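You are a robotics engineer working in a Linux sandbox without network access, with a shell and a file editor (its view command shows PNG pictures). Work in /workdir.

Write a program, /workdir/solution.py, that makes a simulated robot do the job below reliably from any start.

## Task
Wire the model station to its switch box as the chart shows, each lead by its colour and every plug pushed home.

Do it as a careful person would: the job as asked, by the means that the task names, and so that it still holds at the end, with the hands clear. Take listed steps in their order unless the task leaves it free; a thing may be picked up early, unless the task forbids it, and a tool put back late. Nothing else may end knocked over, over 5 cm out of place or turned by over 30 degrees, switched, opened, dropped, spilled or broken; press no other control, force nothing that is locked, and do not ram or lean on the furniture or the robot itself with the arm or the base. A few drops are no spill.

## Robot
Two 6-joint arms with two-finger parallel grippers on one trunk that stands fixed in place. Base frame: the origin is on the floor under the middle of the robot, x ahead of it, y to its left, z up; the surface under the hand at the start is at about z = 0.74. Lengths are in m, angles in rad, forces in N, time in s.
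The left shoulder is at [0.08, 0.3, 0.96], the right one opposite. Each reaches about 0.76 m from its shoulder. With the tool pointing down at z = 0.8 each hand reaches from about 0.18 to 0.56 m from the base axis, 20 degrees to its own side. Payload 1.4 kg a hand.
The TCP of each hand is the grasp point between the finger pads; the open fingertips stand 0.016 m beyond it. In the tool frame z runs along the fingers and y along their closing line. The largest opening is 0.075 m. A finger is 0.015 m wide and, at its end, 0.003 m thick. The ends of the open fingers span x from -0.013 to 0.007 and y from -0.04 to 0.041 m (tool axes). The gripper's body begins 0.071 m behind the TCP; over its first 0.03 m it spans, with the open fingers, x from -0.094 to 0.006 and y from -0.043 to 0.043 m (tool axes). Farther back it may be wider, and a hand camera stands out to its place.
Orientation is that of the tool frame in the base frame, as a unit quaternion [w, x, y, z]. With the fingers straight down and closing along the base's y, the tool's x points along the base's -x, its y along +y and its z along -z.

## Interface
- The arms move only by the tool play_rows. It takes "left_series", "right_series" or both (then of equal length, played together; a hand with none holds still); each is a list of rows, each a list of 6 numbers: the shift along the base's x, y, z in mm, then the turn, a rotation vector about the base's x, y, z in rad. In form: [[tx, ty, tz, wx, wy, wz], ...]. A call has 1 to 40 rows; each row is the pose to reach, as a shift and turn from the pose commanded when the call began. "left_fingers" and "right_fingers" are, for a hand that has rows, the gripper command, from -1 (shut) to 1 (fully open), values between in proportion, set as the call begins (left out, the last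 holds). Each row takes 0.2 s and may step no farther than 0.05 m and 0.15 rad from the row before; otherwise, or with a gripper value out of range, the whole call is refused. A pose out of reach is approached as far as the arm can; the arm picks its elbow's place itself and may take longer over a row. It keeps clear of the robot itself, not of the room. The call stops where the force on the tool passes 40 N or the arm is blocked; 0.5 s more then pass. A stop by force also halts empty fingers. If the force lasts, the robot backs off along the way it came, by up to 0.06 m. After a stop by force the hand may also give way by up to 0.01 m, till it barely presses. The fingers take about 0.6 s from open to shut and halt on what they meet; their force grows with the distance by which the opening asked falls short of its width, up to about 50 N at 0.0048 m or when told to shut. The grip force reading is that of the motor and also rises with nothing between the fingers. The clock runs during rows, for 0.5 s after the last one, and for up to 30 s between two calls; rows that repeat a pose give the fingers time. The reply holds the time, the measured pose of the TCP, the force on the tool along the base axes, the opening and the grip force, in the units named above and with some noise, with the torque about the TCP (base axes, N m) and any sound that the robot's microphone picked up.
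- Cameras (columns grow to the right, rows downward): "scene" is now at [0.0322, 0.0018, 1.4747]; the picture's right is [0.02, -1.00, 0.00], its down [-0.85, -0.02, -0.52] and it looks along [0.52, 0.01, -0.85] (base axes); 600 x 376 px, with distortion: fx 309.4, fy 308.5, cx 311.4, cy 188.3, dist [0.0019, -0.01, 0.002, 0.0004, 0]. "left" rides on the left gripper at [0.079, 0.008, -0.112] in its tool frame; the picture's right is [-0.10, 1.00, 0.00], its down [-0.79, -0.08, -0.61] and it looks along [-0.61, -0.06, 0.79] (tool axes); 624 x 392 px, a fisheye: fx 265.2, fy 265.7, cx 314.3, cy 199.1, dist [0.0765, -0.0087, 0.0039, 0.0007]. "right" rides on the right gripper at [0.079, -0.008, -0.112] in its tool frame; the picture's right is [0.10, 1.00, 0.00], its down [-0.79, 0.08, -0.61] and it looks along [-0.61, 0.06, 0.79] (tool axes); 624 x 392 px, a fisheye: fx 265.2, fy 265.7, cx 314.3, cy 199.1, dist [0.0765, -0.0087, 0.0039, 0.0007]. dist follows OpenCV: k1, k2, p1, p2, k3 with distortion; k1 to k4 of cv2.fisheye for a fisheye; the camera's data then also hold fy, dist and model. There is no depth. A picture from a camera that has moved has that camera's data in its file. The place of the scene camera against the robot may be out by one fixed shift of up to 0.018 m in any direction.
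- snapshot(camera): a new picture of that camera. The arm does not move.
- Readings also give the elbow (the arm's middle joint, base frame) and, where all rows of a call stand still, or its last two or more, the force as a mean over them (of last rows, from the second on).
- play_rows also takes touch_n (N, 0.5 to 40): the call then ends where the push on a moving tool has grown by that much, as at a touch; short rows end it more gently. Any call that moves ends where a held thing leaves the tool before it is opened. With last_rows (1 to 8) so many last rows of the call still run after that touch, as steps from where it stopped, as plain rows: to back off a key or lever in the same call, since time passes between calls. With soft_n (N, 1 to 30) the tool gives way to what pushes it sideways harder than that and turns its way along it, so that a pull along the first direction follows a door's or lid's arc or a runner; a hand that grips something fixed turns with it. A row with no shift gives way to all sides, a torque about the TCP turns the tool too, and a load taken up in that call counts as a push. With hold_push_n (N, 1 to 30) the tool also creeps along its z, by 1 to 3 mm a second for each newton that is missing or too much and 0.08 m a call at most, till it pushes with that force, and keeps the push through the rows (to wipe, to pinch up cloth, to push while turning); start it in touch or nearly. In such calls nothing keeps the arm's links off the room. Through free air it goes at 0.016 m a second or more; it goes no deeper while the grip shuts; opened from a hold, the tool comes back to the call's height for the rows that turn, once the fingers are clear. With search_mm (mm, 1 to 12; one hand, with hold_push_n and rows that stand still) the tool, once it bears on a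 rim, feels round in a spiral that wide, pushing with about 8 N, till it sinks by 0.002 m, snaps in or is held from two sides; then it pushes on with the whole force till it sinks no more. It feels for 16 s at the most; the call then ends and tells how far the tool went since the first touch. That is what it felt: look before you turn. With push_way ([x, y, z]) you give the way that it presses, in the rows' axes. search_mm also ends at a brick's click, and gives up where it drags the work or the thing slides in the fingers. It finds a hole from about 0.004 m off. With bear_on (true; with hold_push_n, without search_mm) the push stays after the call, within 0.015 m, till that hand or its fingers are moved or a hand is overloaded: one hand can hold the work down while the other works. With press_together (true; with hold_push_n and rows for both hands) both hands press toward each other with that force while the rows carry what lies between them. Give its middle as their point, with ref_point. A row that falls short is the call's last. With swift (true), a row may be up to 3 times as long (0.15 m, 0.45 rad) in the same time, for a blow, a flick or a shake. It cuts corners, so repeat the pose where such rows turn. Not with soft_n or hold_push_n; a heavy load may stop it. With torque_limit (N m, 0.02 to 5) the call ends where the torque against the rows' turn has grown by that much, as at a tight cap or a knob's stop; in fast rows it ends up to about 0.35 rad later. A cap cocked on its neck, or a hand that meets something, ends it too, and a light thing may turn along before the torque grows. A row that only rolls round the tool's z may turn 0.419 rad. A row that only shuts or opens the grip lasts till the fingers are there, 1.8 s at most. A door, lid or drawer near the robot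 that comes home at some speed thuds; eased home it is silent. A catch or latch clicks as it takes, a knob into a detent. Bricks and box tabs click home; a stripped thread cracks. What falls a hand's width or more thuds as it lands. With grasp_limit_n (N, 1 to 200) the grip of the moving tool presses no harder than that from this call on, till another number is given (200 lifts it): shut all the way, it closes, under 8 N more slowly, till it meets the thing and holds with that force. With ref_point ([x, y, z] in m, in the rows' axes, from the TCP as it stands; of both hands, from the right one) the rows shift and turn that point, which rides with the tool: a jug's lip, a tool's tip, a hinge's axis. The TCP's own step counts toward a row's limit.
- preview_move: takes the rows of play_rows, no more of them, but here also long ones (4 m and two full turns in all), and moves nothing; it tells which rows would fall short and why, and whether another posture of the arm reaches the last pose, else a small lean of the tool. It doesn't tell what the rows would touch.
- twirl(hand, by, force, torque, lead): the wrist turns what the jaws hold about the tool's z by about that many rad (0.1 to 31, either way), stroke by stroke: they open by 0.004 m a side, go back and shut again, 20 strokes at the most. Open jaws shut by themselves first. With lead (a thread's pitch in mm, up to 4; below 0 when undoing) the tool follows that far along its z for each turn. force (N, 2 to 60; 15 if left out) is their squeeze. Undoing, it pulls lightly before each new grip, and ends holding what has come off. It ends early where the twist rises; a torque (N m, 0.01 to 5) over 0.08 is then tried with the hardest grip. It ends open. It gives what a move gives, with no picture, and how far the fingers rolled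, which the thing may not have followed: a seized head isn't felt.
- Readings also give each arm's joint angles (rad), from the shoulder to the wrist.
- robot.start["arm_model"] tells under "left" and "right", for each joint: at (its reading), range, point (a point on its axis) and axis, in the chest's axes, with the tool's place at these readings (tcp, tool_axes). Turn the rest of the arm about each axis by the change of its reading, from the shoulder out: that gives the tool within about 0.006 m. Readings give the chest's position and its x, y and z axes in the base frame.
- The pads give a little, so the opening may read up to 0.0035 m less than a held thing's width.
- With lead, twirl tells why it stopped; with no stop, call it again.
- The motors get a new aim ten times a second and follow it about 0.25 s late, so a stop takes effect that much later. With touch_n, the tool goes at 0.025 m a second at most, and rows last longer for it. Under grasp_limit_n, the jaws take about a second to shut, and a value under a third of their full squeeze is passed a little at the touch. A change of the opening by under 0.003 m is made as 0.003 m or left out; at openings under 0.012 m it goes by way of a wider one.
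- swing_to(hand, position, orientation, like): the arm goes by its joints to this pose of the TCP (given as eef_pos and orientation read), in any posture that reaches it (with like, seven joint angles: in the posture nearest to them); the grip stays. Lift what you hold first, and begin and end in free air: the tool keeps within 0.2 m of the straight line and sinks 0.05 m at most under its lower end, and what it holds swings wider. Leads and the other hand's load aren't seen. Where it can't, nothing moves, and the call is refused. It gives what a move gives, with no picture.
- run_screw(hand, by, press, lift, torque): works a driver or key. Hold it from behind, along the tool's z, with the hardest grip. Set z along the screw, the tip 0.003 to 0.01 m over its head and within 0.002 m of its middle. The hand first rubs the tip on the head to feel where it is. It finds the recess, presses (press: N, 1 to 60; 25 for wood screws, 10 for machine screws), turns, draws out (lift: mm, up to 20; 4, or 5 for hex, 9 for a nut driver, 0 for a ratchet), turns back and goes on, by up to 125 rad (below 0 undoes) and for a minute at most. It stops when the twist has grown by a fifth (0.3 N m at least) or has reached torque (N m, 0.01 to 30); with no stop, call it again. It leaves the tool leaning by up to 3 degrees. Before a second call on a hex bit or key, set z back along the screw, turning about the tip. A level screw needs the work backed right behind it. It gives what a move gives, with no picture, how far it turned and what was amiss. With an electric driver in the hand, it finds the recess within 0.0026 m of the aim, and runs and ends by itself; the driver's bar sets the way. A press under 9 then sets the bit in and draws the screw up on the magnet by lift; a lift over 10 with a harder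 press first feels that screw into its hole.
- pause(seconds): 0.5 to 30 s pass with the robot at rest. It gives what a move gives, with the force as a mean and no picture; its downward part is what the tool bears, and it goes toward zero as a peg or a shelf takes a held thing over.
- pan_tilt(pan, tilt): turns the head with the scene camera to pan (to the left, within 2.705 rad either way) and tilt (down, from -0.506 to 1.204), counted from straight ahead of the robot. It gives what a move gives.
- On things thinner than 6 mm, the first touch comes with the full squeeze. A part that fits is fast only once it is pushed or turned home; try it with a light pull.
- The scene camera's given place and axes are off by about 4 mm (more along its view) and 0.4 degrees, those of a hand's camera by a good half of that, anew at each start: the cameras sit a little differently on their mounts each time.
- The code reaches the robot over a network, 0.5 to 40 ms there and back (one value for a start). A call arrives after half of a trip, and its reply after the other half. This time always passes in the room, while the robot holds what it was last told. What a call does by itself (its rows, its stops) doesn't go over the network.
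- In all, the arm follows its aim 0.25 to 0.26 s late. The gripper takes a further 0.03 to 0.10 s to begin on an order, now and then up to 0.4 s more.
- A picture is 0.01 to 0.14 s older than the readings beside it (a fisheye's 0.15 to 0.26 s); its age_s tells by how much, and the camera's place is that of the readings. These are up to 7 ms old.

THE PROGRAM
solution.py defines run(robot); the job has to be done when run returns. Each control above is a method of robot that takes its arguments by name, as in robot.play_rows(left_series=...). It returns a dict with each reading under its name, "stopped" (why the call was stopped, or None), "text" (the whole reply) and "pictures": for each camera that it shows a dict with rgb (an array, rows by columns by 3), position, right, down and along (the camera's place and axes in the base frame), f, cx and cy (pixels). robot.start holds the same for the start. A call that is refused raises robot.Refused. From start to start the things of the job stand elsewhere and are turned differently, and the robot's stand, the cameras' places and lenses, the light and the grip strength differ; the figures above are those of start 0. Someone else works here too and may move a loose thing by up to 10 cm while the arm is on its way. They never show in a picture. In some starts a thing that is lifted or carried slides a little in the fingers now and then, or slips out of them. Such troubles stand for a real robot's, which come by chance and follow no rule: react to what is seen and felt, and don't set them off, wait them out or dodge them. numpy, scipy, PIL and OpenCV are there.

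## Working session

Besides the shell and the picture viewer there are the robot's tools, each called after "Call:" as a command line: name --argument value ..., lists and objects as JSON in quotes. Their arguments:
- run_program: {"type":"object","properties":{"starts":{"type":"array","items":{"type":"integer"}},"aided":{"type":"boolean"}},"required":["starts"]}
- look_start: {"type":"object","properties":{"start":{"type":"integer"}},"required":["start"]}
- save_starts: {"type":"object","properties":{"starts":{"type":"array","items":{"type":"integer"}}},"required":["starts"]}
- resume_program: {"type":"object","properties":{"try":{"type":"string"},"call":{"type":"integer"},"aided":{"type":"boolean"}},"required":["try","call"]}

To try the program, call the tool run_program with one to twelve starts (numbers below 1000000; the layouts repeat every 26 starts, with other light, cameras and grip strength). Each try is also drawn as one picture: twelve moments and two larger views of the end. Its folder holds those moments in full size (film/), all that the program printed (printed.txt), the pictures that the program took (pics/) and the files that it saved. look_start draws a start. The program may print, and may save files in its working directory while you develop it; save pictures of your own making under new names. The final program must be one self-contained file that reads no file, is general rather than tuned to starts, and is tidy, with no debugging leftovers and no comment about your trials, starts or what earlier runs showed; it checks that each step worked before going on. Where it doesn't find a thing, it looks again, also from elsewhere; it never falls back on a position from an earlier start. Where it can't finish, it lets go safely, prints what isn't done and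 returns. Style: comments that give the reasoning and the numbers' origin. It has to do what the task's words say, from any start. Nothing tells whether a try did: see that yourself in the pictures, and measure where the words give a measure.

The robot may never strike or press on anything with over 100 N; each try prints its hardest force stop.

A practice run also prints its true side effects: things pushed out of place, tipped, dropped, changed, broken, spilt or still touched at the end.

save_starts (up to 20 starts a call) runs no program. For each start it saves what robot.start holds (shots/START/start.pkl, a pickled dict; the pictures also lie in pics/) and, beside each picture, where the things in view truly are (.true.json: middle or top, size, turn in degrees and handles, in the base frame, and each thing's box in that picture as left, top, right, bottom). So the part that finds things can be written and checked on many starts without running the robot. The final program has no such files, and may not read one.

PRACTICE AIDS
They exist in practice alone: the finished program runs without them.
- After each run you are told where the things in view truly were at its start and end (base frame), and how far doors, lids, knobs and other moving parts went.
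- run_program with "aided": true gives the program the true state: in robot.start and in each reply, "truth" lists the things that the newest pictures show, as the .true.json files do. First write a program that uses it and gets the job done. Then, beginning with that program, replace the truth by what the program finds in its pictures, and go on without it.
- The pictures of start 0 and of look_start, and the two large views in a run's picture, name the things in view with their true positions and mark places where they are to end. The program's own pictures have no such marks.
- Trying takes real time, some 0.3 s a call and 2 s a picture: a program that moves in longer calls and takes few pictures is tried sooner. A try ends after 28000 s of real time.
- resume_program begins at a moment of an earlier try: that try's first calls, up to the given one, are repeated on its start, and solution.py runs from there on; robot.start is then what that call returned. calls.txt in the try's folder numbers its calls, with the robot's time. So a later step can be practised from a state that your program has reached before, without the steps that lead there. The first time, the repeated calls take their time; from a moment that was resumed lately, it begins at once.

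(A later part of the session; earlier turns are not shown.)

Call:
run_program --starts '[0,2,3,4,8,10,13,14,16,17,19,21]' --aided true

```text
start 0: the program ran to its end; ended at 2381 s after 1822 calls; force stops 1, the hardest at 40 N; side effects: none; picture: runs/016_start0/film.png
truly, at the start (base frame, m): red lead middle [0.363, 0.259, 0.746]; red plug middle [0.353, 0.167, 0.746], turned 11.0 degrees; red plug middle [0.392, 0.174, 0.746], turned 11.0 degrees; yellow lead middle [0.341, 0.337, 0.743]; yellow plug middle [0.376, 0.252, 0.746], turned 36.0 degrees; yellow plug middle [0.408, 0.274, 0.746], turned -153.0 degrees; green lead middle [0.514, 0.352, 0.743]; green plug middle [0.474, 0.268, 0.746], turned 160.0 degrees; green plug middle [0.513, 0.26, 0.746], turned 161.0 degrees; blue lead middle [0.614, 0.391, 0.743]; blue plug middle [0.585, 0.304, 0.746], turned -2.0 degrees; blue plug middle [0.625, 0.3, 0.746], turned 23.0 degrees; orange lead middle [0.29, -0.355, 0.743]; orange plug middle [0.29, -0.263, 0.746], turned 156.0 degrees; orange plug middle [0.329, -0.272, 0.746], turned -8.0 degrees; black lead middle [0.309, -0.266, 0.745]
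truly, at the end (base frame, m): red lead middle [0.418, 0.083, 0.767]; red plug middle [0.514, 0.124, 0.798], turned 91.0 degrees; red plug middle [0.409, 0.126, 0.758], turned 91.0 degrees; yellow lead middle [0.393, 0.141, 0.769]; yellow plug middle [0.409, 0.084, 0.758], turned 105.0 degrees; yellow plug middle [0.514, 0.186, 0.798], turned -103.0 degrees; green lead middle [0.425, 0.023, 0.781]; green plug middle [0.407, 0.042, 0.758], turned -89.0 degrees; green plug middle [0.514, -0.062, 0.798], turned -92.0 degrees; blue lead middle [0.451, 0.032, 0.774]; blue plug middle [0.51, -0.034, 0.746], turned -36.0 degrees; blue plug middle [0.404, 0.159, 0.759], turned 147.0 degrees; orange lead middle [0.393, -0.135, 0.771]; orange plug middle [0.409, -0.042, 0.758], turned -85.0 degrees; orange plug middle [0.514, -0.186, 0.798], turned 92.0 degrees; black lead middle [0.393, -0.025, 0.785]
!544 red0: the pin does not find the hole
!689 red0: the pin does not find the hole
!984 yellow0: the pin does not find the hole
!1122 blue0: the plug is not where it was
!1129 blue0: the plug is not where it was
!1273 blue0: the pin does not find the hole
!1295 blue0: the plug is not where it was
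!1588 blue0: the plug is not where it was
!1593 blue0: the plug is not where it was
!1606 blue0: a finger has landed on something
!1620 blue0: a finger has landed on something
!1634 blue0: a finger has landed on something
!seated 12 unsure {('green', 0)} missing {('blue', 0), ('blue', 1)} 25 12 1822

start 2: the program ran to its end; ended at 3504 s after 2699 calls; force stops 4, the hardest at 40 N; side effects: none; picture: runs/016_start2/film.png
truly, at the start (base frame, m): red lead middle [0.337, 0.412, 0.743]; red plug middle [0.302, 0.327, 0.746], turned 164.0 degrees; red plug middle [0.342, 0.32, 0.746], turned -4.0 degrees; yellow lead middle [0.438, 0.495, 0.743]; yellow plug middle [0.39, 0.417, 0.746], turned -14.0 degrees; yellow plug middle [0.427, 0.404, 0.746], turned 149.0 degrees; green lead middle [0.458, 0.414, 0.743]; green plug middle [0.421, 0.328, 0.746], turned 171.0 degrees; green plug middle [0.46, 0.325, 0.746], turned 171.0 degrees; blue lead middle [0.615, 0.492, 0.743]; blue plug middle [0.605, 0.4, 0.746], turned 10.0 degrees; blue plug middle [0.644, 0.404, 0.746], turned 34.0 degrees; orange lead middle [0.408, -0.193, 0.743]; orange plug middle [0.366, -0.111, 0.746], turned 22.0 degrees; orange plug middle [0.405, -0.101, 0.746], turned 24.0 degrees; black lead middle [0.473, -0.207, 0.743]
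truly, at the end (base frame, m): red lead middle [0.408, 0.191, 0.767]; red plug middle [0.409, 0.226, 0.758], turned -94.0 degrees; red plug middle [0.514, 0.224, 0.798], turned -103.0 degrees; yellow lead middle [0.406, 0.212, 0.769]; yellow plug middle [0.514, 0.286, 0.798], turned 90.0 degrees; yellow plug middle [0.409, 0.184, 0.758], turned 90.0 degrees; green lead middle [0.423, 0.124, 0.777]; green plug middle [0.409, 0.142, 0.758], turned -92.0 degrees; green plug middle [0.514, 0.038, 0.798], turned 92.0 degrees; blue lead middle [0.397, 0.157, 0.761]; blue plug middle [0.409, 0.1, 0.758], turned 92.0 degrees; blue plug middle [0.514, 0.162, 0.798], turned 89.0 degrees; orange lead middle [0.422, 0.014, 0.783]; orange plug middle [0.514, -0.086, 0.798], turned 90.0 degrees; orange plug middle [0.407, 0.058, 0.758], turned 90.0 degrees; black lead middle [0.415, 0.026, 0.785]
 the hole
!813 orange0: a finger has landed on something
!820 orange0: the plug is not where it was
!987 orange1: the plug is not where it was
!996 orange1: the plug is not where it was
!1020 orange1: the cord is caught
!1276 red0: the pin does not find the hole
!1286 red0: the arm was stopped
!1421 red0: the pin does not find the hole
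!1682 yellow0: the pin does not find the hole
!1718 yellow0: the cord is caught
!1736 yellow0: the arm was stopped
!1874 yellow0: the pin does not find the hole
!2383 yellow1: the plug is not where it was
!seated 14 unsure {('blue', 1)} missing set() 35 16 2699

start 3: the program ran to its end; ended at 1701 s after 1188 calls; force stops 0; side effects: none; picture: runs/016_start3/film.png
truly, at the start (base frame, m): red lead middle [0.272, 0.216, 0.743]; red plug middle [0.29, 0.125, 0.746], turned -162.0 degrees; red plug middle [0.326, 0.141, 0.746], turned 30.0 degrees; yellow lead middle [0.309, 0.374, 0.743]; yellow plug middle [0.331, 0.284, 0.746], turned 30.0 degrees; yellow plug middle [0.366, 0.301, 0.746], turned -173.0 degrees; green lead middle [0.423, 0.266, 0.743]; green plug middle [0.414, 0.175, 0.746], turned 180.0 degrees; green plug middle [0.453, 0.179, 0.746], turned -180.0 degrees; blue lead middle [0.567, 0.356, 0.743]; blue plug middle [0.574, 0.264, 0.746], turned 20.0 degrees; blue plug middle [0.612, 0.275, 0.746], turned 45.0 degrees; orange lead middle [0.295, -0.363, 0.743]; orange plug middle [0.271, -0.275, 0.746], turned 4.0 degrees; orange plug middle [0.311, -0.272, 0.746], turned 2.0 degrees; black lead middle [0.333, -0.365, 0.743]
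truly, at the end (base frame, m): red lead middle [0.353, 0.063, 0.803]; red plug middle [0.359, 0.076, 0.758], turned -95.0 degrees; red plug middle [0.464, 0.074, 0.798], turned 92.0 degrees; yellow lead middle [0.356, 0.075, 0.797]; yellow plug middle [0.359, 0.034, 0.758], turned 141.0 degrees; yellow plug middle [0.464, 0.136, 0.798], turned 92.0 degrees; green lead middle [0.377, -0.027, 0.777]; green plug middle [0.359, -0.008, 0.758], turned -94.0 degrees; green plug middle [0.464, -0.112, 0.798], turned 111.0 degrees; blue lead middle [0.347, 0.019, 0.77]; blue plug middle [0.359, -0.05, 0.758], turned 102.0 degrees; blue plug middle [0.463, 0.012, 0.798], turned 92.0 degrees; orange lead middle [0.289, 0.025, 0.745]; orange plug middle [0.273, -0.101, 0.746], turned -177.0 degrees; orange plug middle [0.31, 0.155, 0.746], turned -176.0 degrees; black lead middle [0.29, -0.079, 0.747]
the socket is out of this grip's reach
!981 black0: a finger has landed on something
!995 black0: a finger has landed on something
!999 black0: the plug cannot be reached
!1015 black0: the arm was stopped
!1029 orange0: the socket is out of this grip's reach
!1046 orange0: the plug is not where it was
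!1061 orange0: the socket is out of this grip's reach
!1091 orange0: the socket is out of this grip's reach
!1107 black0: the plug is not where it was
!1145 orange0: the plug is not where it was
!seated 10 unsure set() missing {('orange', 0), ('black', 1), ('black', 0), ('orange', 1)} 27 20 1188

start 4: the program ran to its end; ended at 1960 s after 1533 calls; force stops 0; side effects: none; picture: runs/016_start4/film.png
truly, at the start (base frame, m): red lead middle [0.398, 0.241, 0.743]; red plug middle [0.344, 0.166, 0.746], turned 150.0 degrees; red plug middle [0.381, 0.15, 0.746], turned -15.0 degrees; yellow lead middle [0.319, 0.346, 0.743]; yellow plug middle [0.338, 0.255, 0.746], turned 29.0 degrees; yellow plug middle [0.373, 0.272, 0.746], turned -162.0 degrees; green lead middle [0.48, 0.351, 0.743]; green plug middle [0.475, 0.259, 0.746], turned -177.0 degrees; green plug middle [0.515, 0.266, 0.746], turned -176.0 degrees; blue lead middle [0.578, 0.381, 0.743]; blue plug middle [0.589, 0.289, 0.746], turned 23.0 degrees; blue plug middle [0.626, 0.302, 0.746], turned 47.0 degrees; orange lead middle [0.329, -0.325, 0.743]; orange plug middle [0.309, -0.235, 0.746], turned 7.0 degrees; orange plug middle [0.349, -0.235, 0.746], turned 7.0 degrees; black lead middle [0.435, -0.339, 0.743]
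truly, at the end (base frame, m): red lead middle [0.407, 0.083, 0.766]; red plug middle [0.514, 0.124, 0.798], turned 95.0 degrees; red plug middle [0.409, 0.126, 0.758], turned 92.0 degrees; yellow lead middle [0.393, 0.163, 0.762]; yellow plug middle [0.409, 0.084, 0.758], turned -103.0 degrees; yellow plug middle [0.514, 0.186, 0.798], turned 100.0 degrees; green lead middle [0.418, 0.018, 0.794]; green plug middle [0.408, 0.042, 0.758], turned -90.0 degrees; green plug middle [0.514, -0.062, 0.798], turned 100.0 degrees; blue lead middle [0.396, 0.066, 0.766]; blue plug middle [0.409, 0.0, 0.758], turned -149.0 degrees; blue plug middle [0.514, 0.062, 0.798], turned 91.0 degrees; orange lead middle [0.405, -0.127, 0.775]; orange plug middle [0.513, -0.186, 0.798], turned 96.0 degrees; orange plug middle [0.409, -0.042, 0.758], turned 89.0 degrees; black lead middle [0.432, -0.338, 0.743]
206 purple1: the cord is caught
!1234 purple1: a finger has landed on something
!1248 black0: a finger has landed on something
!1262 black0: a finger has landed on something
!1276 black0: a finger has landed on something
!1290 black0: a finger has landed on something
!1304 orange0: a finger has landed on something
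!1318 orange0: the arm was stopped
!1330 orange0: the fingers do not hold the plug by its pin (0.0 m)
!1470 purple1: a finger has landed on something
!1484 black0: a finger has landed on something
!seated 11 unsure set() missing {('purple', 1), ('black', 0), ('black', 1)} 39 26 1533

start 8: the program ran to its end; ended at 12904 s after 6068 calls; force stops 5, the hardest at 40 N; side effects: halt red lead is still touched; picture: runs/016_start8/film.png
truly, at the start (base frame, m): red lead middle [0.2, 0.232, 0.743]; red plug middle [0.195, 0.14, 0.746], turned -177.0 degrees; red plug middle [0.235, 0.146, 0.746], turned 15.0 degrees; yellow lead middle [0.243, 0.305, 0.743]; yellow plug middle [0.242, 0.213, 0.746], turned 16.0 degrees; yellow plug middle [0.281, 0.221, 0.746], turned 174.0 degrees; green lead middle [0.366, 0.272, 0.743]; green plug middle [0.321, 0.191, 0.746], turned 157.0 degrees; green plug middle [0.36, 0.18, 0.746], turned 157.0 degrees; blue lead middle [0.515, 0.352, 0.743]; blue plug middle [0.496, 0.262, 0.746], turned 5.0 degrees; blue plug middle [0.536, 0.263, 0.746], turned 29.0 degrees; orange lead middle [0.195, -0.408, 0.743]; orange plug middle [0.177, -0.318, 0.746], turned 6.0 degrees; orange plug middle [0.217, -0.319, 0.746], turned 6.0 degrees; black lead middle [0.312, -0.468, 0.743]
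truly, at the end (base frame, m): red lead middle [0.189, 0.099, 0.766]; red plug middle [0.205, 0.162, 0.746], turned 93.0 degrees; red plug middle [0.309, 0.076, 0.758], turned -91.0 degrees; yellow lead middle [0.316, 0.061, 0.774]; yellow plug middle [0.308, 0.034, 0.758], turned 94.0 degrees; yellow plug middle [0.414, 0.136, 0.798], turned 92.0 degrees; green lead middle [0.319, -0.023, 0.772]; green plug middle [0.414, -0.111, 0.798], turned 86.0 degrees; green plug middle [0.309, -0.008, 0.758], turned -93.0 degrees; blue lead middle [0.297, 0.016, 0.764]; blue plug middle [0.307, -0.05, 0.758], turned -92.0 degrees; blue plug middle [0.414, 0.012, 0.798], turned -91.0 degrees; orange lead middle [0.179, -0.113, 0.718]; orange plug middle [0.306, -0.092, 0.758], turned -93.0 degrees; black lead middle [0.317, -0.111, 0.777]; black plug middle [0.309, -0.134, 0.758], turned -89.0 degrees
 red1: the arm was stopped
!5308 red1: the plug is not where it was
!5334 red1: the arm was stopped
!5361 red1: the plug is not where it was
!5376 blue0: the fingers do not hold the plug by its body (0.0 m)
!5616 black1: the arm was stopped
!5649 black1: the fingers do not hold the plug by its cord (0.0007 m)
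!5704 purple0: the plug is not where it was
!5829 orange1: no free plug in sight
!5834 red1: the arm was stopped
!5927 green0: the fingers do not hold the plug by its body (0.0 m)
!seated 10 unsure {('blue', 0)} missing {('red', 1), ('purple', 1), ('orange', 1), ('purple', 0)} 30 48 6068

start 10: the program ran to its end; ended at 1503 s after 1081 calls; force stops 0; side effects: none; picture: runs/016_start10/film.png
truly, at the start (base frame, m): red lead middle [0.3, 0.518, 0.743]; red plug middle [0.283, 0.427, 0.746], turned 176.0 degrees; red plug middle [0.323, 0.428, 0.746], turned 8.0 degrees; yellow lead middle [0.457, 0.514, 0.743]; yellow plug middle [0.402, 0.44, 0.746], turned -20.0 degrees; yellow plug middle [0.438, 0.424, 0.746], turned 137.0 degrees; green lead middle [0.533, 0.493, 0.743]; green plug middle [0.488, 0.413, 0.746], turned 156.0 degrees; green plug middle [0.526, 0.402, 0.746], turned 157.0 degrees; blue lead middle [0.686, 0.496, 0.743]; blue plug middle [0.672, 0.405, 0.746], turned 7.0 degrees; blue plug middle [0.711, 0.407, 0.746], turned 32.0 degrees; orange lead middle [0.419, -0.385, 0.743]; orange plug middle [0.397, -0.296, 0.746], turned 3.0 degrees; orange plug middle [0.438, -0.295, 0.746], turned -145.0 degrees; black lead middle [0.437, -0.306, 0.747]
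truly, at the end (base frame, m): red lead middle [0.402, 0.261, 0.766]; red plug middle [0.409, 0.226, 0.758], turned -92.0 degrees; red plug middle [0.513, 0.224, 0.798], turned 91.0 degrees; yellow lead middle [0.39, 0.26, 0.767]; yellow plug middle [0.409, 0.184, 0.758], turned 91.0 degrees; yellow plug middle [0.514, 0.286, 0.798], turned 91.0 degrees; green lead middle [0.424, 0.119, 0.785]; green plug middle [0.409, 0.142, 0.758], turned -91.0 degrees; green plug middle [0.514, 0.038, 0.798], turned 103.0 degrees; blue lead middle [0.398, 0.161, 0.779]; blue plug middle [0.514, 0.162, 0.798], turned 90.0 degrees; blue plug middle [0.409, 0.1, 0.758], turned 90.0 degrees; orange lead middle [0.404, -0.026, 0.777]; orange plug middle [0.513, -0.086, 0.798], turned -90.0 degrees; orange plug middle [0.409, 0.058, 0.758], turned 88.0 degrees; black lead middle [0.414, 0.065, 0.788]
!258 orange0: the plug is not where it was
!275 orange0: the cord is caught
!652 blue0: out of reach
!seated 14 unsure set() missing set() 16 3 1081

start 13: the program ran to its end; ended at 1690 s after 1237 calls; force stops 0; side effects: none; picture: runs/016_start13/film.png
truly, at the start (base frame, m): red lead middle [0.356, 0.362, 0.749]; red plug middle [0.299, 0.292, 0.746], turned 146.0 degrees; red plug middle [0.333, 0.272, 0.746], turned 147.0 degrees; yellow lead middle [0.317, 0.452, 0.743]; yellow plug middle [0.354, 0.367, 0.746], turned 39.0 degrees; yellow plug middle [0.386, 0.391, 0.746], turned 137.0 degrees; green lead middle [0.439, 0.461, 0.743]; green plug middle [0.463, 0.372, 0.746], turned -159.0 degrees; green plug middle [0.498, 0.391, 0.746], turned -159.0 degrees; blue lead middle [0.696, 0.478, 0.743]; blue plug middle [0.675, 0.388, 0.746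], turned 3.0 degrees; blue plug middle [0.715, 0.387, 0.746], turned 27.0 degrees; orange lead middle [0.27, -0.224, 0.743]; orange plug middle [0.292, -0.135, 0.746], turned -25.0 degrees; orange plug middle [0.328, -0.153, 0.746], turned -22.0 degrees; black lead middle [0.414, -0.303, 0.743]
truly, at the end (base frame, m): red lead middle [0.41, 0.182, 0.767]; red plug middle [0.409, 0.226, 0.758], turned 90.0 degrees; red plug middle [0.514, 0.224, 0.798], turned -89.0 degrees; yellow lead middle [0.393, 0.262, 0.762]; yellow plug middle [0.409, 0.184, 0.758], turned -102.0 degrees; yellow plug middle [0.514, 0.286, 0.798], turned -111.0 degrees; green lead middle [0.392, 0.063, 0.767]; green plug middle [0.514, 0.038, 0.798], turned 91.0 degrees; green plug middle [0.409, 0.142, 0.758], turned -94.0 degrees; blue lead middle [0.394, 0.164, 0.765]; blue plug middle [0.409, 0.1, 0.758], turned 90.0 degrees; blue plug middle [0.513, 0.162, 0.798], turned 108.0 degrees; orange lead middle [0.395, -0.035, 0.767]; orange plug middle [0.409, 0.058, 0.758], turned -55.0 degrees; orange plug middle [0.514, -0.086, 0.798], turned 87.0 degrees; black lead middle [0.413, 0.026, 0.778]
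!477 red0: the pin does not find the hole
!499 red0: the plug is not where it was
!903 green0: no free plug in sight
!963 green0: no free plug in sight
!993 green0: no free plug in sight
!seated 14 unsure set() missing set() 18 5 1237

start 14: the program crashed; ended at 2574 s after 1769 calls; force stops 1, the hardest at 40 N; side effects: none; picture: runs/016_start14/film.png
truly, at the start (base frame, m): red lead middle [0.227, 0.232, 0.743]; red plug middle [0.229, 0.14, 0.746], turned -173.0 degrees; red plug middle [0.268, 0.149, 0.746], turned 19.0 degrees; yellow lead middle [0.318, 0.203, 0.743]; yellow plug middle [0.354, 0.118, 0.746], turned 40.0 degrees; yellow plug middle [0.387, 0.141, 0.746], turned -164.0 degrees; green lead middle [0.481, 0.307, 0.743]; green plug middle [0.443, 0.223, 0.746], turned 161.0 degrees; green plug middle [0.482, 0.215, 0.746], turned 162.0 degrees; blue lead middle [0.606, 0.318, 0.743]; blue plug middle [0.557, 0.24, 0.746], turned -16.0 degrees; blue plug middle [0.594, 0.226, 0.746], turned 8.0 degrees; orange lead middle [0.223, -0.37, 0.743]; orange plug middle [0.228, -0.279, 0.746], turned -11.0 degrees; orange plug middle [0.266, -0.289, 0.746], turned -5.0 degrees; black lead middle [0.473, -0.413, 0.743]
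truly, at the end (base frame, m): red lead middle [0.247, 0.084, 0.746]; red plug middle [0.359, 0.026, 0.758], turned 92.0 degrees; red plug middle [0.28, 0.113, 0.746], turned 34.0 degrees; yellow lead middle [0.354, 0.274, 0.743]; yellow plug middle [0.375, 0.19, 0.747], turned -41.0 degrees; yellow plug middle [0.347, 0.184, 0.746], turned 165.0 degrees; green lead middle [0.392, 0.247, 0.743]; green plug middle [0.393, 0.162, 0.746], turned -172.0 degrees; green plug middle [0.411, 0.155, 0.746], turned 11.0 degrees; blue lead middle [0.299, 0.003, 0.747]; blue plug middle [0.359, -0.1, 0.758], turned -91.0 degrees; blue plug middle [0.353, 0.137, 0.746], turned -27.0 degrees; orange lead middle [0.234, -0.189, 0.728]; orange plug middle [0.185, -0.206, 0.613], turned -60.0 degrees; orange plug middle [0.359, -0.142, 0.758], turned 88.0 degrees; black lead middle [0.366, -0.177, 0.774]
something
!1566 blue1: a finger has landed on something
!1580 blue1: a finger has landed on something
!1595 blue1: the fingers do not hold the plug by its cord (0.0 m)
!1603 green0: the plug is not where it was
!1616 green0: a finger has landed on something
!1630 green0: a finger has landed on something
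!1644 green0: a finger has landed on something
!1672 orange1: no free plug in sight
!1696 red1: the cord is caught
!1723 yellow0: a finger has landed on something
!1738 blue1: the fingers do not hold the plug by its pin (0.0 m)
!1754 green0: the fingers do not hold the plug by its cord (0.0 m)

Traceback (most recent call last):
  File "solution.py", line 1756, in run
    _run(rec)
    ~~~~^^^^^
  File "solution.py", line 1708, in run
    Job(robot).run()
    ~~~~~~~~~~~~~~^^
  File "solution.py", line 1699, in run
    self.inspect()
    ~~~~~~~~~~~~^^
  File "solution.py", line 1685, in inspect
    view = self.overlook(self.home(*place).middle)
  File "solution.py", line 1215, in overlook
    self.travel(arm, p, R, opening=0.075)
    ~~~~~~~~~~~^^^^^^^^^^^^^^^^^^^^^^^^^^
  File "solution.py", line 1091, in travel
    self.park(other)
    ~~~~~~~~~^^^^^^^
  File "solution.py", line 1066, in park
    self.travel(arm, np.array([0.27, 0.45 * arm.sign, 1.0]), tool_axes(0, 0))
    ~~~~~~~~~~~^^^^^^^^^^^^^^^^^^^^^^^^^^^^^^^^^^^^^^^^^^^^^^^^^^^^^^^^^^^^^^
  File "solution.py", line 1093, in travel
    arm.move(self.route(arm, p, R, 0.09, [arm.pose()[0]]), hold=2, **options)
    ~~~~~~~~^^^^^^^^^^^^^^^^^^^^^^^^^^^^^^^^^^^^^^^^^^^^^^^^^^^^^^^^^^^^^^^^^
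  File "solution.py", line 311, in move
    raise Setback("the arm was stopped")
<run_path>.Setback: the arm was stopped

start 16: the program ran to its end; ended at 2959 s after 1729 calls; force stops 1, the hardest at 40 N; side effects: none; picture: runs/016_start16/film.png
truly, at the start (base frame, m): red lead middle [0.195, 0.453, 0.743]; red plug middle [0.192, 0.361, 0.746], turned -175.0 degrees; red plug middle [0.232, 0.368, 0.746], turned 17.0 degrees; yellow lead middle [0.28, 0.39, 0.743]; yellow plug middle [0.297, 0.3, 0.746], turned 27.0 degrees; yellow plug middle [0.333, 0.315, 0.746], turned -176.0 degrees; green lead middle [0.4, 0.435, 0.743]; green plug middle [0.375, 0.347, 0.746], turned 170.0 degrees; green plug middle [0.415, 0.344, 0.746], turned 170.0 degrees; blue lead middle [0.528, 0.468, 0.743]; orange lead middle [0.226, -0.243, 0.743]; orange plug middle [0.203, -0.154, 0.746], turned 10.0 degrees; orange plug middle [0.243, -0.153, 0.746], turned 10.0 degrees; black lead middle [0.313, -0.382, 0.743]; black plug middle [0.309, -0.289, 0.746], turned 165.0 degrees; black plug middle [0.348, -0.296, 0.746], turned 160.0 degrees
truly, at the end (base frame, m): red lead middle [0.254, 0.262, 0.745]; red plug middle [0.308, 0.176, 0.758], turned 89.0 degrees; yellow lead middle [0.212, 0.359, 0.743]; yellow plug middle [0.296, 0.299, 0.746], turned -160.0 degrees; yellow plug middle [0.273, 0.42, 0.746], turned -57.0 degrees; green lead middle [0.499, 0.499, 0.746]; green plug middle [0.482, 0.412, 0.746], turned -22.0 degrees; green plug middle [0.497, 0.413, 0.746], turned -8.0 degrees; blue lead middle [0.283, -0.032, 0.766]; blue plug middle [0.309, 0.05, 0.758], turned -89.0 degrees; blue plug middle [0.394, -0.09, 0.755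], turned 174.0 degrees; orange lead middle [0.259, -0.077, 0.754]; orange plug middle [0.157, -0.142, 0.746], turned 112.0 degrees; orange plug middle [0.308, 0.008, 0.758], turned 90.0 degrees; black lead middle [0.286, 0.006, 0.783]; black plug middle [0.309, -0.034, 0.758], turned -80.0 degrees
he plug is not where it was
!1431 blue1: the plug is not where it was
!1459 blue1: the plug is not where it was
!1486 green0: no free plug in sight
!1512 green0: no free plug in sight
!1538 green0: no free plug in sight
!1564 green0: no free plug in sight
!1589 orange1: no free plug in sight
!1610 red1: no free plug in sight
!1623 yellow0: the socket is out of this grip's reach
!1647 blue1: the plug is not where it was
!1674 green0: no free plug in sight
!seated 7 unsure set() missing {('green', 0), ('red', 1), ('green', 1), ('blue', 1), ('yellow', 1), ('orange', 1), ('yellow', 0)} 24 48 1729

start 17: the program crashed; ended at 1741 s after 1364 calls; force stops 0; side effects: none; picture: runs/016_start17/film.png
truly, at the start (base frame, m): red lead middle [0.322, 0.331, 0.743]; red plug middle [0.315, 0.239, 0.746], turned -179.0 degrees; red plug middle [0.355, 0.245, 0.746], turned 12.0 degrees; yellow lead middle [0.337, 0.21, 0.745]; yellow plug middle [0.282, 0.133, 0.746], turned -14.0 degrees; yellow plug middle [0.321, 0.123, 0.746], turned -14.0 degrees; green lead middle [0.423, 0.286, 0.743]; green plug middle [0.399, 0.197, 0.746], turned 171.0 degrees; green plug middle [0.439, 0.195, 0.746], turned 171.0 degrees; blue lead middle [0.619, 0.366, 0.743]; blue plug middle [0.63, 0.274, 0.746], turned 23.0 degrees; blue plug middle [0.668, 0.287, 0.746], turned 47.0 degrees; orange lead middle [0.35, -0.421, 0.744]; orange plug middle [0.286, -0.354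, 0.746], turned 33.0 degrees; orange plug middle [0.321, -0.334, 0.746], turned 31.0 degrees; black lead middle [0.4, -0.395, 0.743]
truly, at the end (base frame, m): red lead middle [0.433, 0.108, 0.775]; red plug middle [0.409, 0.076, 0.758], turned 92.0 degrees; red plug middle [0.514, 0.074, 0.798], turned -93.0 degrees; yellow lead middle [0.438, 0.045, 0.784]; yellow plug middle [0.409, 0.034, 0.758], turned 90.0 degrees; yellow plug middle [0.512, 0.136, 0.798], turned -88.0 degrees; green lead middle [0.423, 0.272, 0.743]; green plug middle [0.395, 0.195, 0.746], turned 175.0 degrees; green plug middle [0.408, 0.178, 0.746], turned 13.0 degrees; blue lead middle [0.396, 0.016, 0.764]; blue plug middle [0.409, -0.05, 0.758], turned -90.0 degrees; blue plug middle [0.512, 0.012, 0.798], turned 92.0 degrees; orange lead middle [0.394, -0.186, 0.769]; orange plug middle [0.409, -0.092, 0.758], turned -88.0 degrees; orange plug middle [0.514, -0.236, 0.798], turned 89.0 degrees; black lead middle [0.415, -0.126, 0.78]
 is not where it was
!610 yellow0: a finger has landed on something
!746 yellow0: the pin does not find the hole
!1019 blue0: the pin does not find the hole
!1176 green0: a finger has landed on something
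!1190 green0: a finger has landed on something
!1204 green0: a finger has landed on something
!1218 green0: a finger has landed on something
!1284 green0: a finger has landed on something
!1298 green0: a finger has landed on something
!1313 green0: the fingers do not hold the plug by its body (0.0 m)
!1328 green0: a finger has landed on something
!1342 green0: a finger has landed on something

Traceback (most recent call last):
  File "solution.py", line 1756, in run
    _run(rec)
    ~~~~^^^^^
  File "solution.py", line 1708, in run
    Job(robot).run()
    ~~~~~~~~~~~~~~^^
  File "solution.py", line 1699, in run
    self.inspect()
    ~~~~~~~~~~~~^^
  File "solution.py", line 1685, in inspect
    view = self.overlook(self.home(*place).middle)
  File "solution.py", line 1215, in overlook
    self.travel(arm, p, R, opening=0.075)
    ~~~~~~~~~~~^^^^^^^^^^^^^^^^^^^^^^^^^^
  File "solution.py", line 1093, in travel
    arm.move(self.route(arm, p, R, 0.09, [arm.pose()[0]]), hold=2, **options)
    ~~~~~~~~^^^^^^^^^^^^^^^^^^^^^^^^^^^^^^^^^^^^^^^^^^^^^^^^^^^^^^^^^^^^^^^^^
  File "solution.py", line 311, in move
    raise Setback("the arm was stopped")
<run_path>.Setback: the arm was stopped

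start 19: the program ran to its end; ended at 3897 s after 3038 calls; force stops 1, the hardest at 40 N; side effects: none; picture: runs/016_start19/film.png
truly, at the start (base frame, m): red lead middle [0.243, 0.25, 0.743]; red plug middle [0.195, 0.171, 0.746], turned 155.0 degrees; red plug middle [0.233, 0.158, 0.746], turned -13.0 degrees; yellow lead middle [0.36, 0.377, 0.743]; yellow plug middle [0.306, 0.302, 0.746], turned -10.0 degrees; yellow plug middle [0.343, 0.286, 0.746], turned 166.0 degrees; green lead middle [0.335, 0.287, 0.743]; green plug middle [0.286, 0.21, 0.746], turned 148.0 degrees; green plug middle [0.323, 0.196, 0.746], turned 103.0 degrees; blue lead middle [0.448, 0.36, 0.743]; blue plug middle [0.441, 0.268, 0.746], turned 12.0 degrees; blue plug middle [0.48, 0.273, 0.746], turned 36.0 degrees; orange lead middle [0.26, -0.505, 0.743]; orange plug middle [0.236, -0.416, 0.746], turned 10.0 degrees; orange plug middle [0.276, -0.414, 0.746], turned 10.0 degrees; black lead middle [0.362, -0.427, 0.743]
truly, at the end (base frame, m): red lead middle [0.253, 0.144, 0.746]; red plug middle [0.154, 0.114, 0.746], turned 124.0 degrees; red plug middle [0.308, 0.076, 0.758], turned -97.0 degrees; yellow lead middle [0.304, 0.107, 0.771]; yellow plug middle [0.309, 0.034, 0.758], turned 87.0 degrees; yellow plug middle [0.414, 0.136, 0.798], turned 90.0 degrees; green lead middle [0.242, -0.236, 0.754]; green plug middle [0.298, -0.353, 0.746], turned 56.0 degrees; green plug middle [0.248, -0.153, 0.746], turned -67.0 degrees; blue lead middle [0.297, -0.024, 0.767]; blue plug middle [0.414, 0.012, 0.798], turned -91.0 degrees; blue plug middle [0.308, -0.05, 0.758], turned -91.0 degrees; orange lead middle [0.298, -0.186, 0.761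]; orange plug middle [0.307, -0.092, 0.758], turned -89.0 degrees; orange plug middle [0.414, -0.236, 0.798], turned -89.0 degrees; black lead middle [0.318, -0.129, 0.776]
 is out of this grip's reach
!2030 purple0: the socket is out of this grip's reach
!2053 red1: the arm was stopped
!2056 red1: the arm was stopped
!2064 red1: the arm was stopped
!2126 red1: the arm was stopped
!2471 green0: the pin does not find the hole
!2511 green0: the socket is out of this grip's reach
!2681 green0: the pin does not find the hole
!2744 purple0: the socket is out of this grip's reach
!2779 red1: no free plug in sight
!2934 green0: the pin does not find the hole
!seated 9 unsure set() missing {('green', 1), ('purple', 1), ('green', 0), ('red', 1), ('purple', 0)} 30 34 3038

start 21: the program crashed; ended at 6135 s after 3263 calls; force stops 1, the hardest at 43 N; side effects: none; picture: runs/016_start21/film.png
truly, at the start (base frame, m): red lead middle [0.43, 0.482, 0.743]; red plug middle [0.369, 0.412, 0.746], turned 148.0 degrees; red plug middle [0.404, 0.393, 0.746], turned 152.0 degrees; yellow lead middle [0.489, 0.489, 0.743]; yellow plug middle [0.461, 0.402, 0.746], turned -15.0 degrees; yellow plug middle [0.5, 0.396, 0.746], turned 17.0 degrees; green lead middle [0.456, 0.396, 0.743]; green plug middle [0.42, 0.311, 0.746], turned 11.0 degrees; green plug middle [0.459, 0.304, 0.746], turned 158.0 degrees; blue lead middle [0.624, 0.515, 0.743]; blue plug middle [0.65, 0.426, 0.746], turned 33.0 degrees; blue plug middle [0.685, 0.446, 0.746], turned 57.0 degrees; orange lead middle [0.419, -0.193, 0.743]; orange plug middle [0.399, -0.104, 0.746], turned 10.0 degrees; orange plug middle [0.439, -0.103, 0.746], turned 5.0 degrees; black lead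 middle [0.49, -0.259, 0.743]
truly, at the end (base frame, m): red lead middle [0.452, 0.268, 0.783]; red plug middle [0.459, 0.226, 0.758], turned -86.0 degrees; red plug middle [0.564, 0.224, 0.798], turned 84.0 degrees; yellow lead middle [0.371, 0.131, 0.748]; yellow plug middle [0.356, 0.133, 0.748], turned 32.0 degrees; yellow plug middle [0.459, 0.184, 0.758], turned -90.0 degrees; green lead middle [0.409, 0.2, 0.767]; green plug middle [0.43, 0.286, 0.749], turned 34.0 degrees; green plug middle [0.459, 0.142, 0.758], turned 90.0 degrees; blue lead middle [0.442, 0.164, 0.769]; blue plug middle [0.457, 0.1, 0.758], turned 84.0 degrees; blue plug middle [0.563, 0.162, 0.798], turned 100.0 degrees; orange lead middle [0.443, -0.034, 0.771]; orange plug middle [0.459, 0.058, 0.758], turned -85.0 degrees; orange plug middle [0.564, -0.086, 0.798], turned 90.0 degrees; black lead middle [0.452, 0.079, 0.762]
the plug is not where it was
!3018 yellow1: the plug is not where it was
!3022 blue0: out of reach
!3027 blue0: the plug is not where it was
!3034 blue0: the plug is not where it was
!3129 blue1: the plug is not where it was
!3136 blue1: the plug is not where it was
!3143 blue1: the plug is not where it was
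!3150 blue1: the plug is not where it was
!3231 green1: the plug is not where it was
!3234 green1: the plug is not where it was
!3237 green1: the plug is not where it was
!3239 green1: the plug is not where it was
!3241 yellow1: the plug is not where it was
!3259 green1: the cord is caught

Traceback (most recent call last):
  File "solution.py", line 1756, in run
    _run(rec)
    ~~~~^^^^^
  File "solution.py", line 1708, in run
    Job(robot).run()
    ~~~~~~~~~~~~~~^^
  File "solution.py", line 1699, in run
    self.inspect()
    ~~~~~~~~~~~~^^
  File "solution.py", line 1685, in inspect
    view = self.overlook(self.home(*place).middle)
  File "solution.py", line 1215, in overlook
    self.travel(arm, p, R, opening=0.075)
    ~~~~~~~~~~~^^^^^^^^^^^^^^^^^^^^^^^^^^
  File "solution.py", line 1091, in travel
    self.park(other)
    ~~~~~~~~~^^^^^^^
  File "solution.py", line 1066, in park
    self.travel(arm, np.array([0.27, 0.45 * arm.sign, 1.0]), tool_axes(0, 0))
    ~~~~~~~~~~~^^^^^^^^^^^^^^^^^^^^^^^^^^^^^^^^^^^^^^^^^^^^^^^^^^^^^^^^^^^^^^
  File "solution.py", line 1093, in travel
    arm.move(self.route(arm, p, R, 0.09, [arm.pose()[0]]), hold=2, **options)
    ~~~~~~~~^^^^^^^^^^^^^^^^^^^^^^^^^^^^^^^^^^^^^^^^^^^^^^^^^^^^^^^^^^^^^^^^^
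  File "solution.py", line 311, in move
    raise Setback("the arm was stopped")
<run_path>.Setback: the arm was stopped
```

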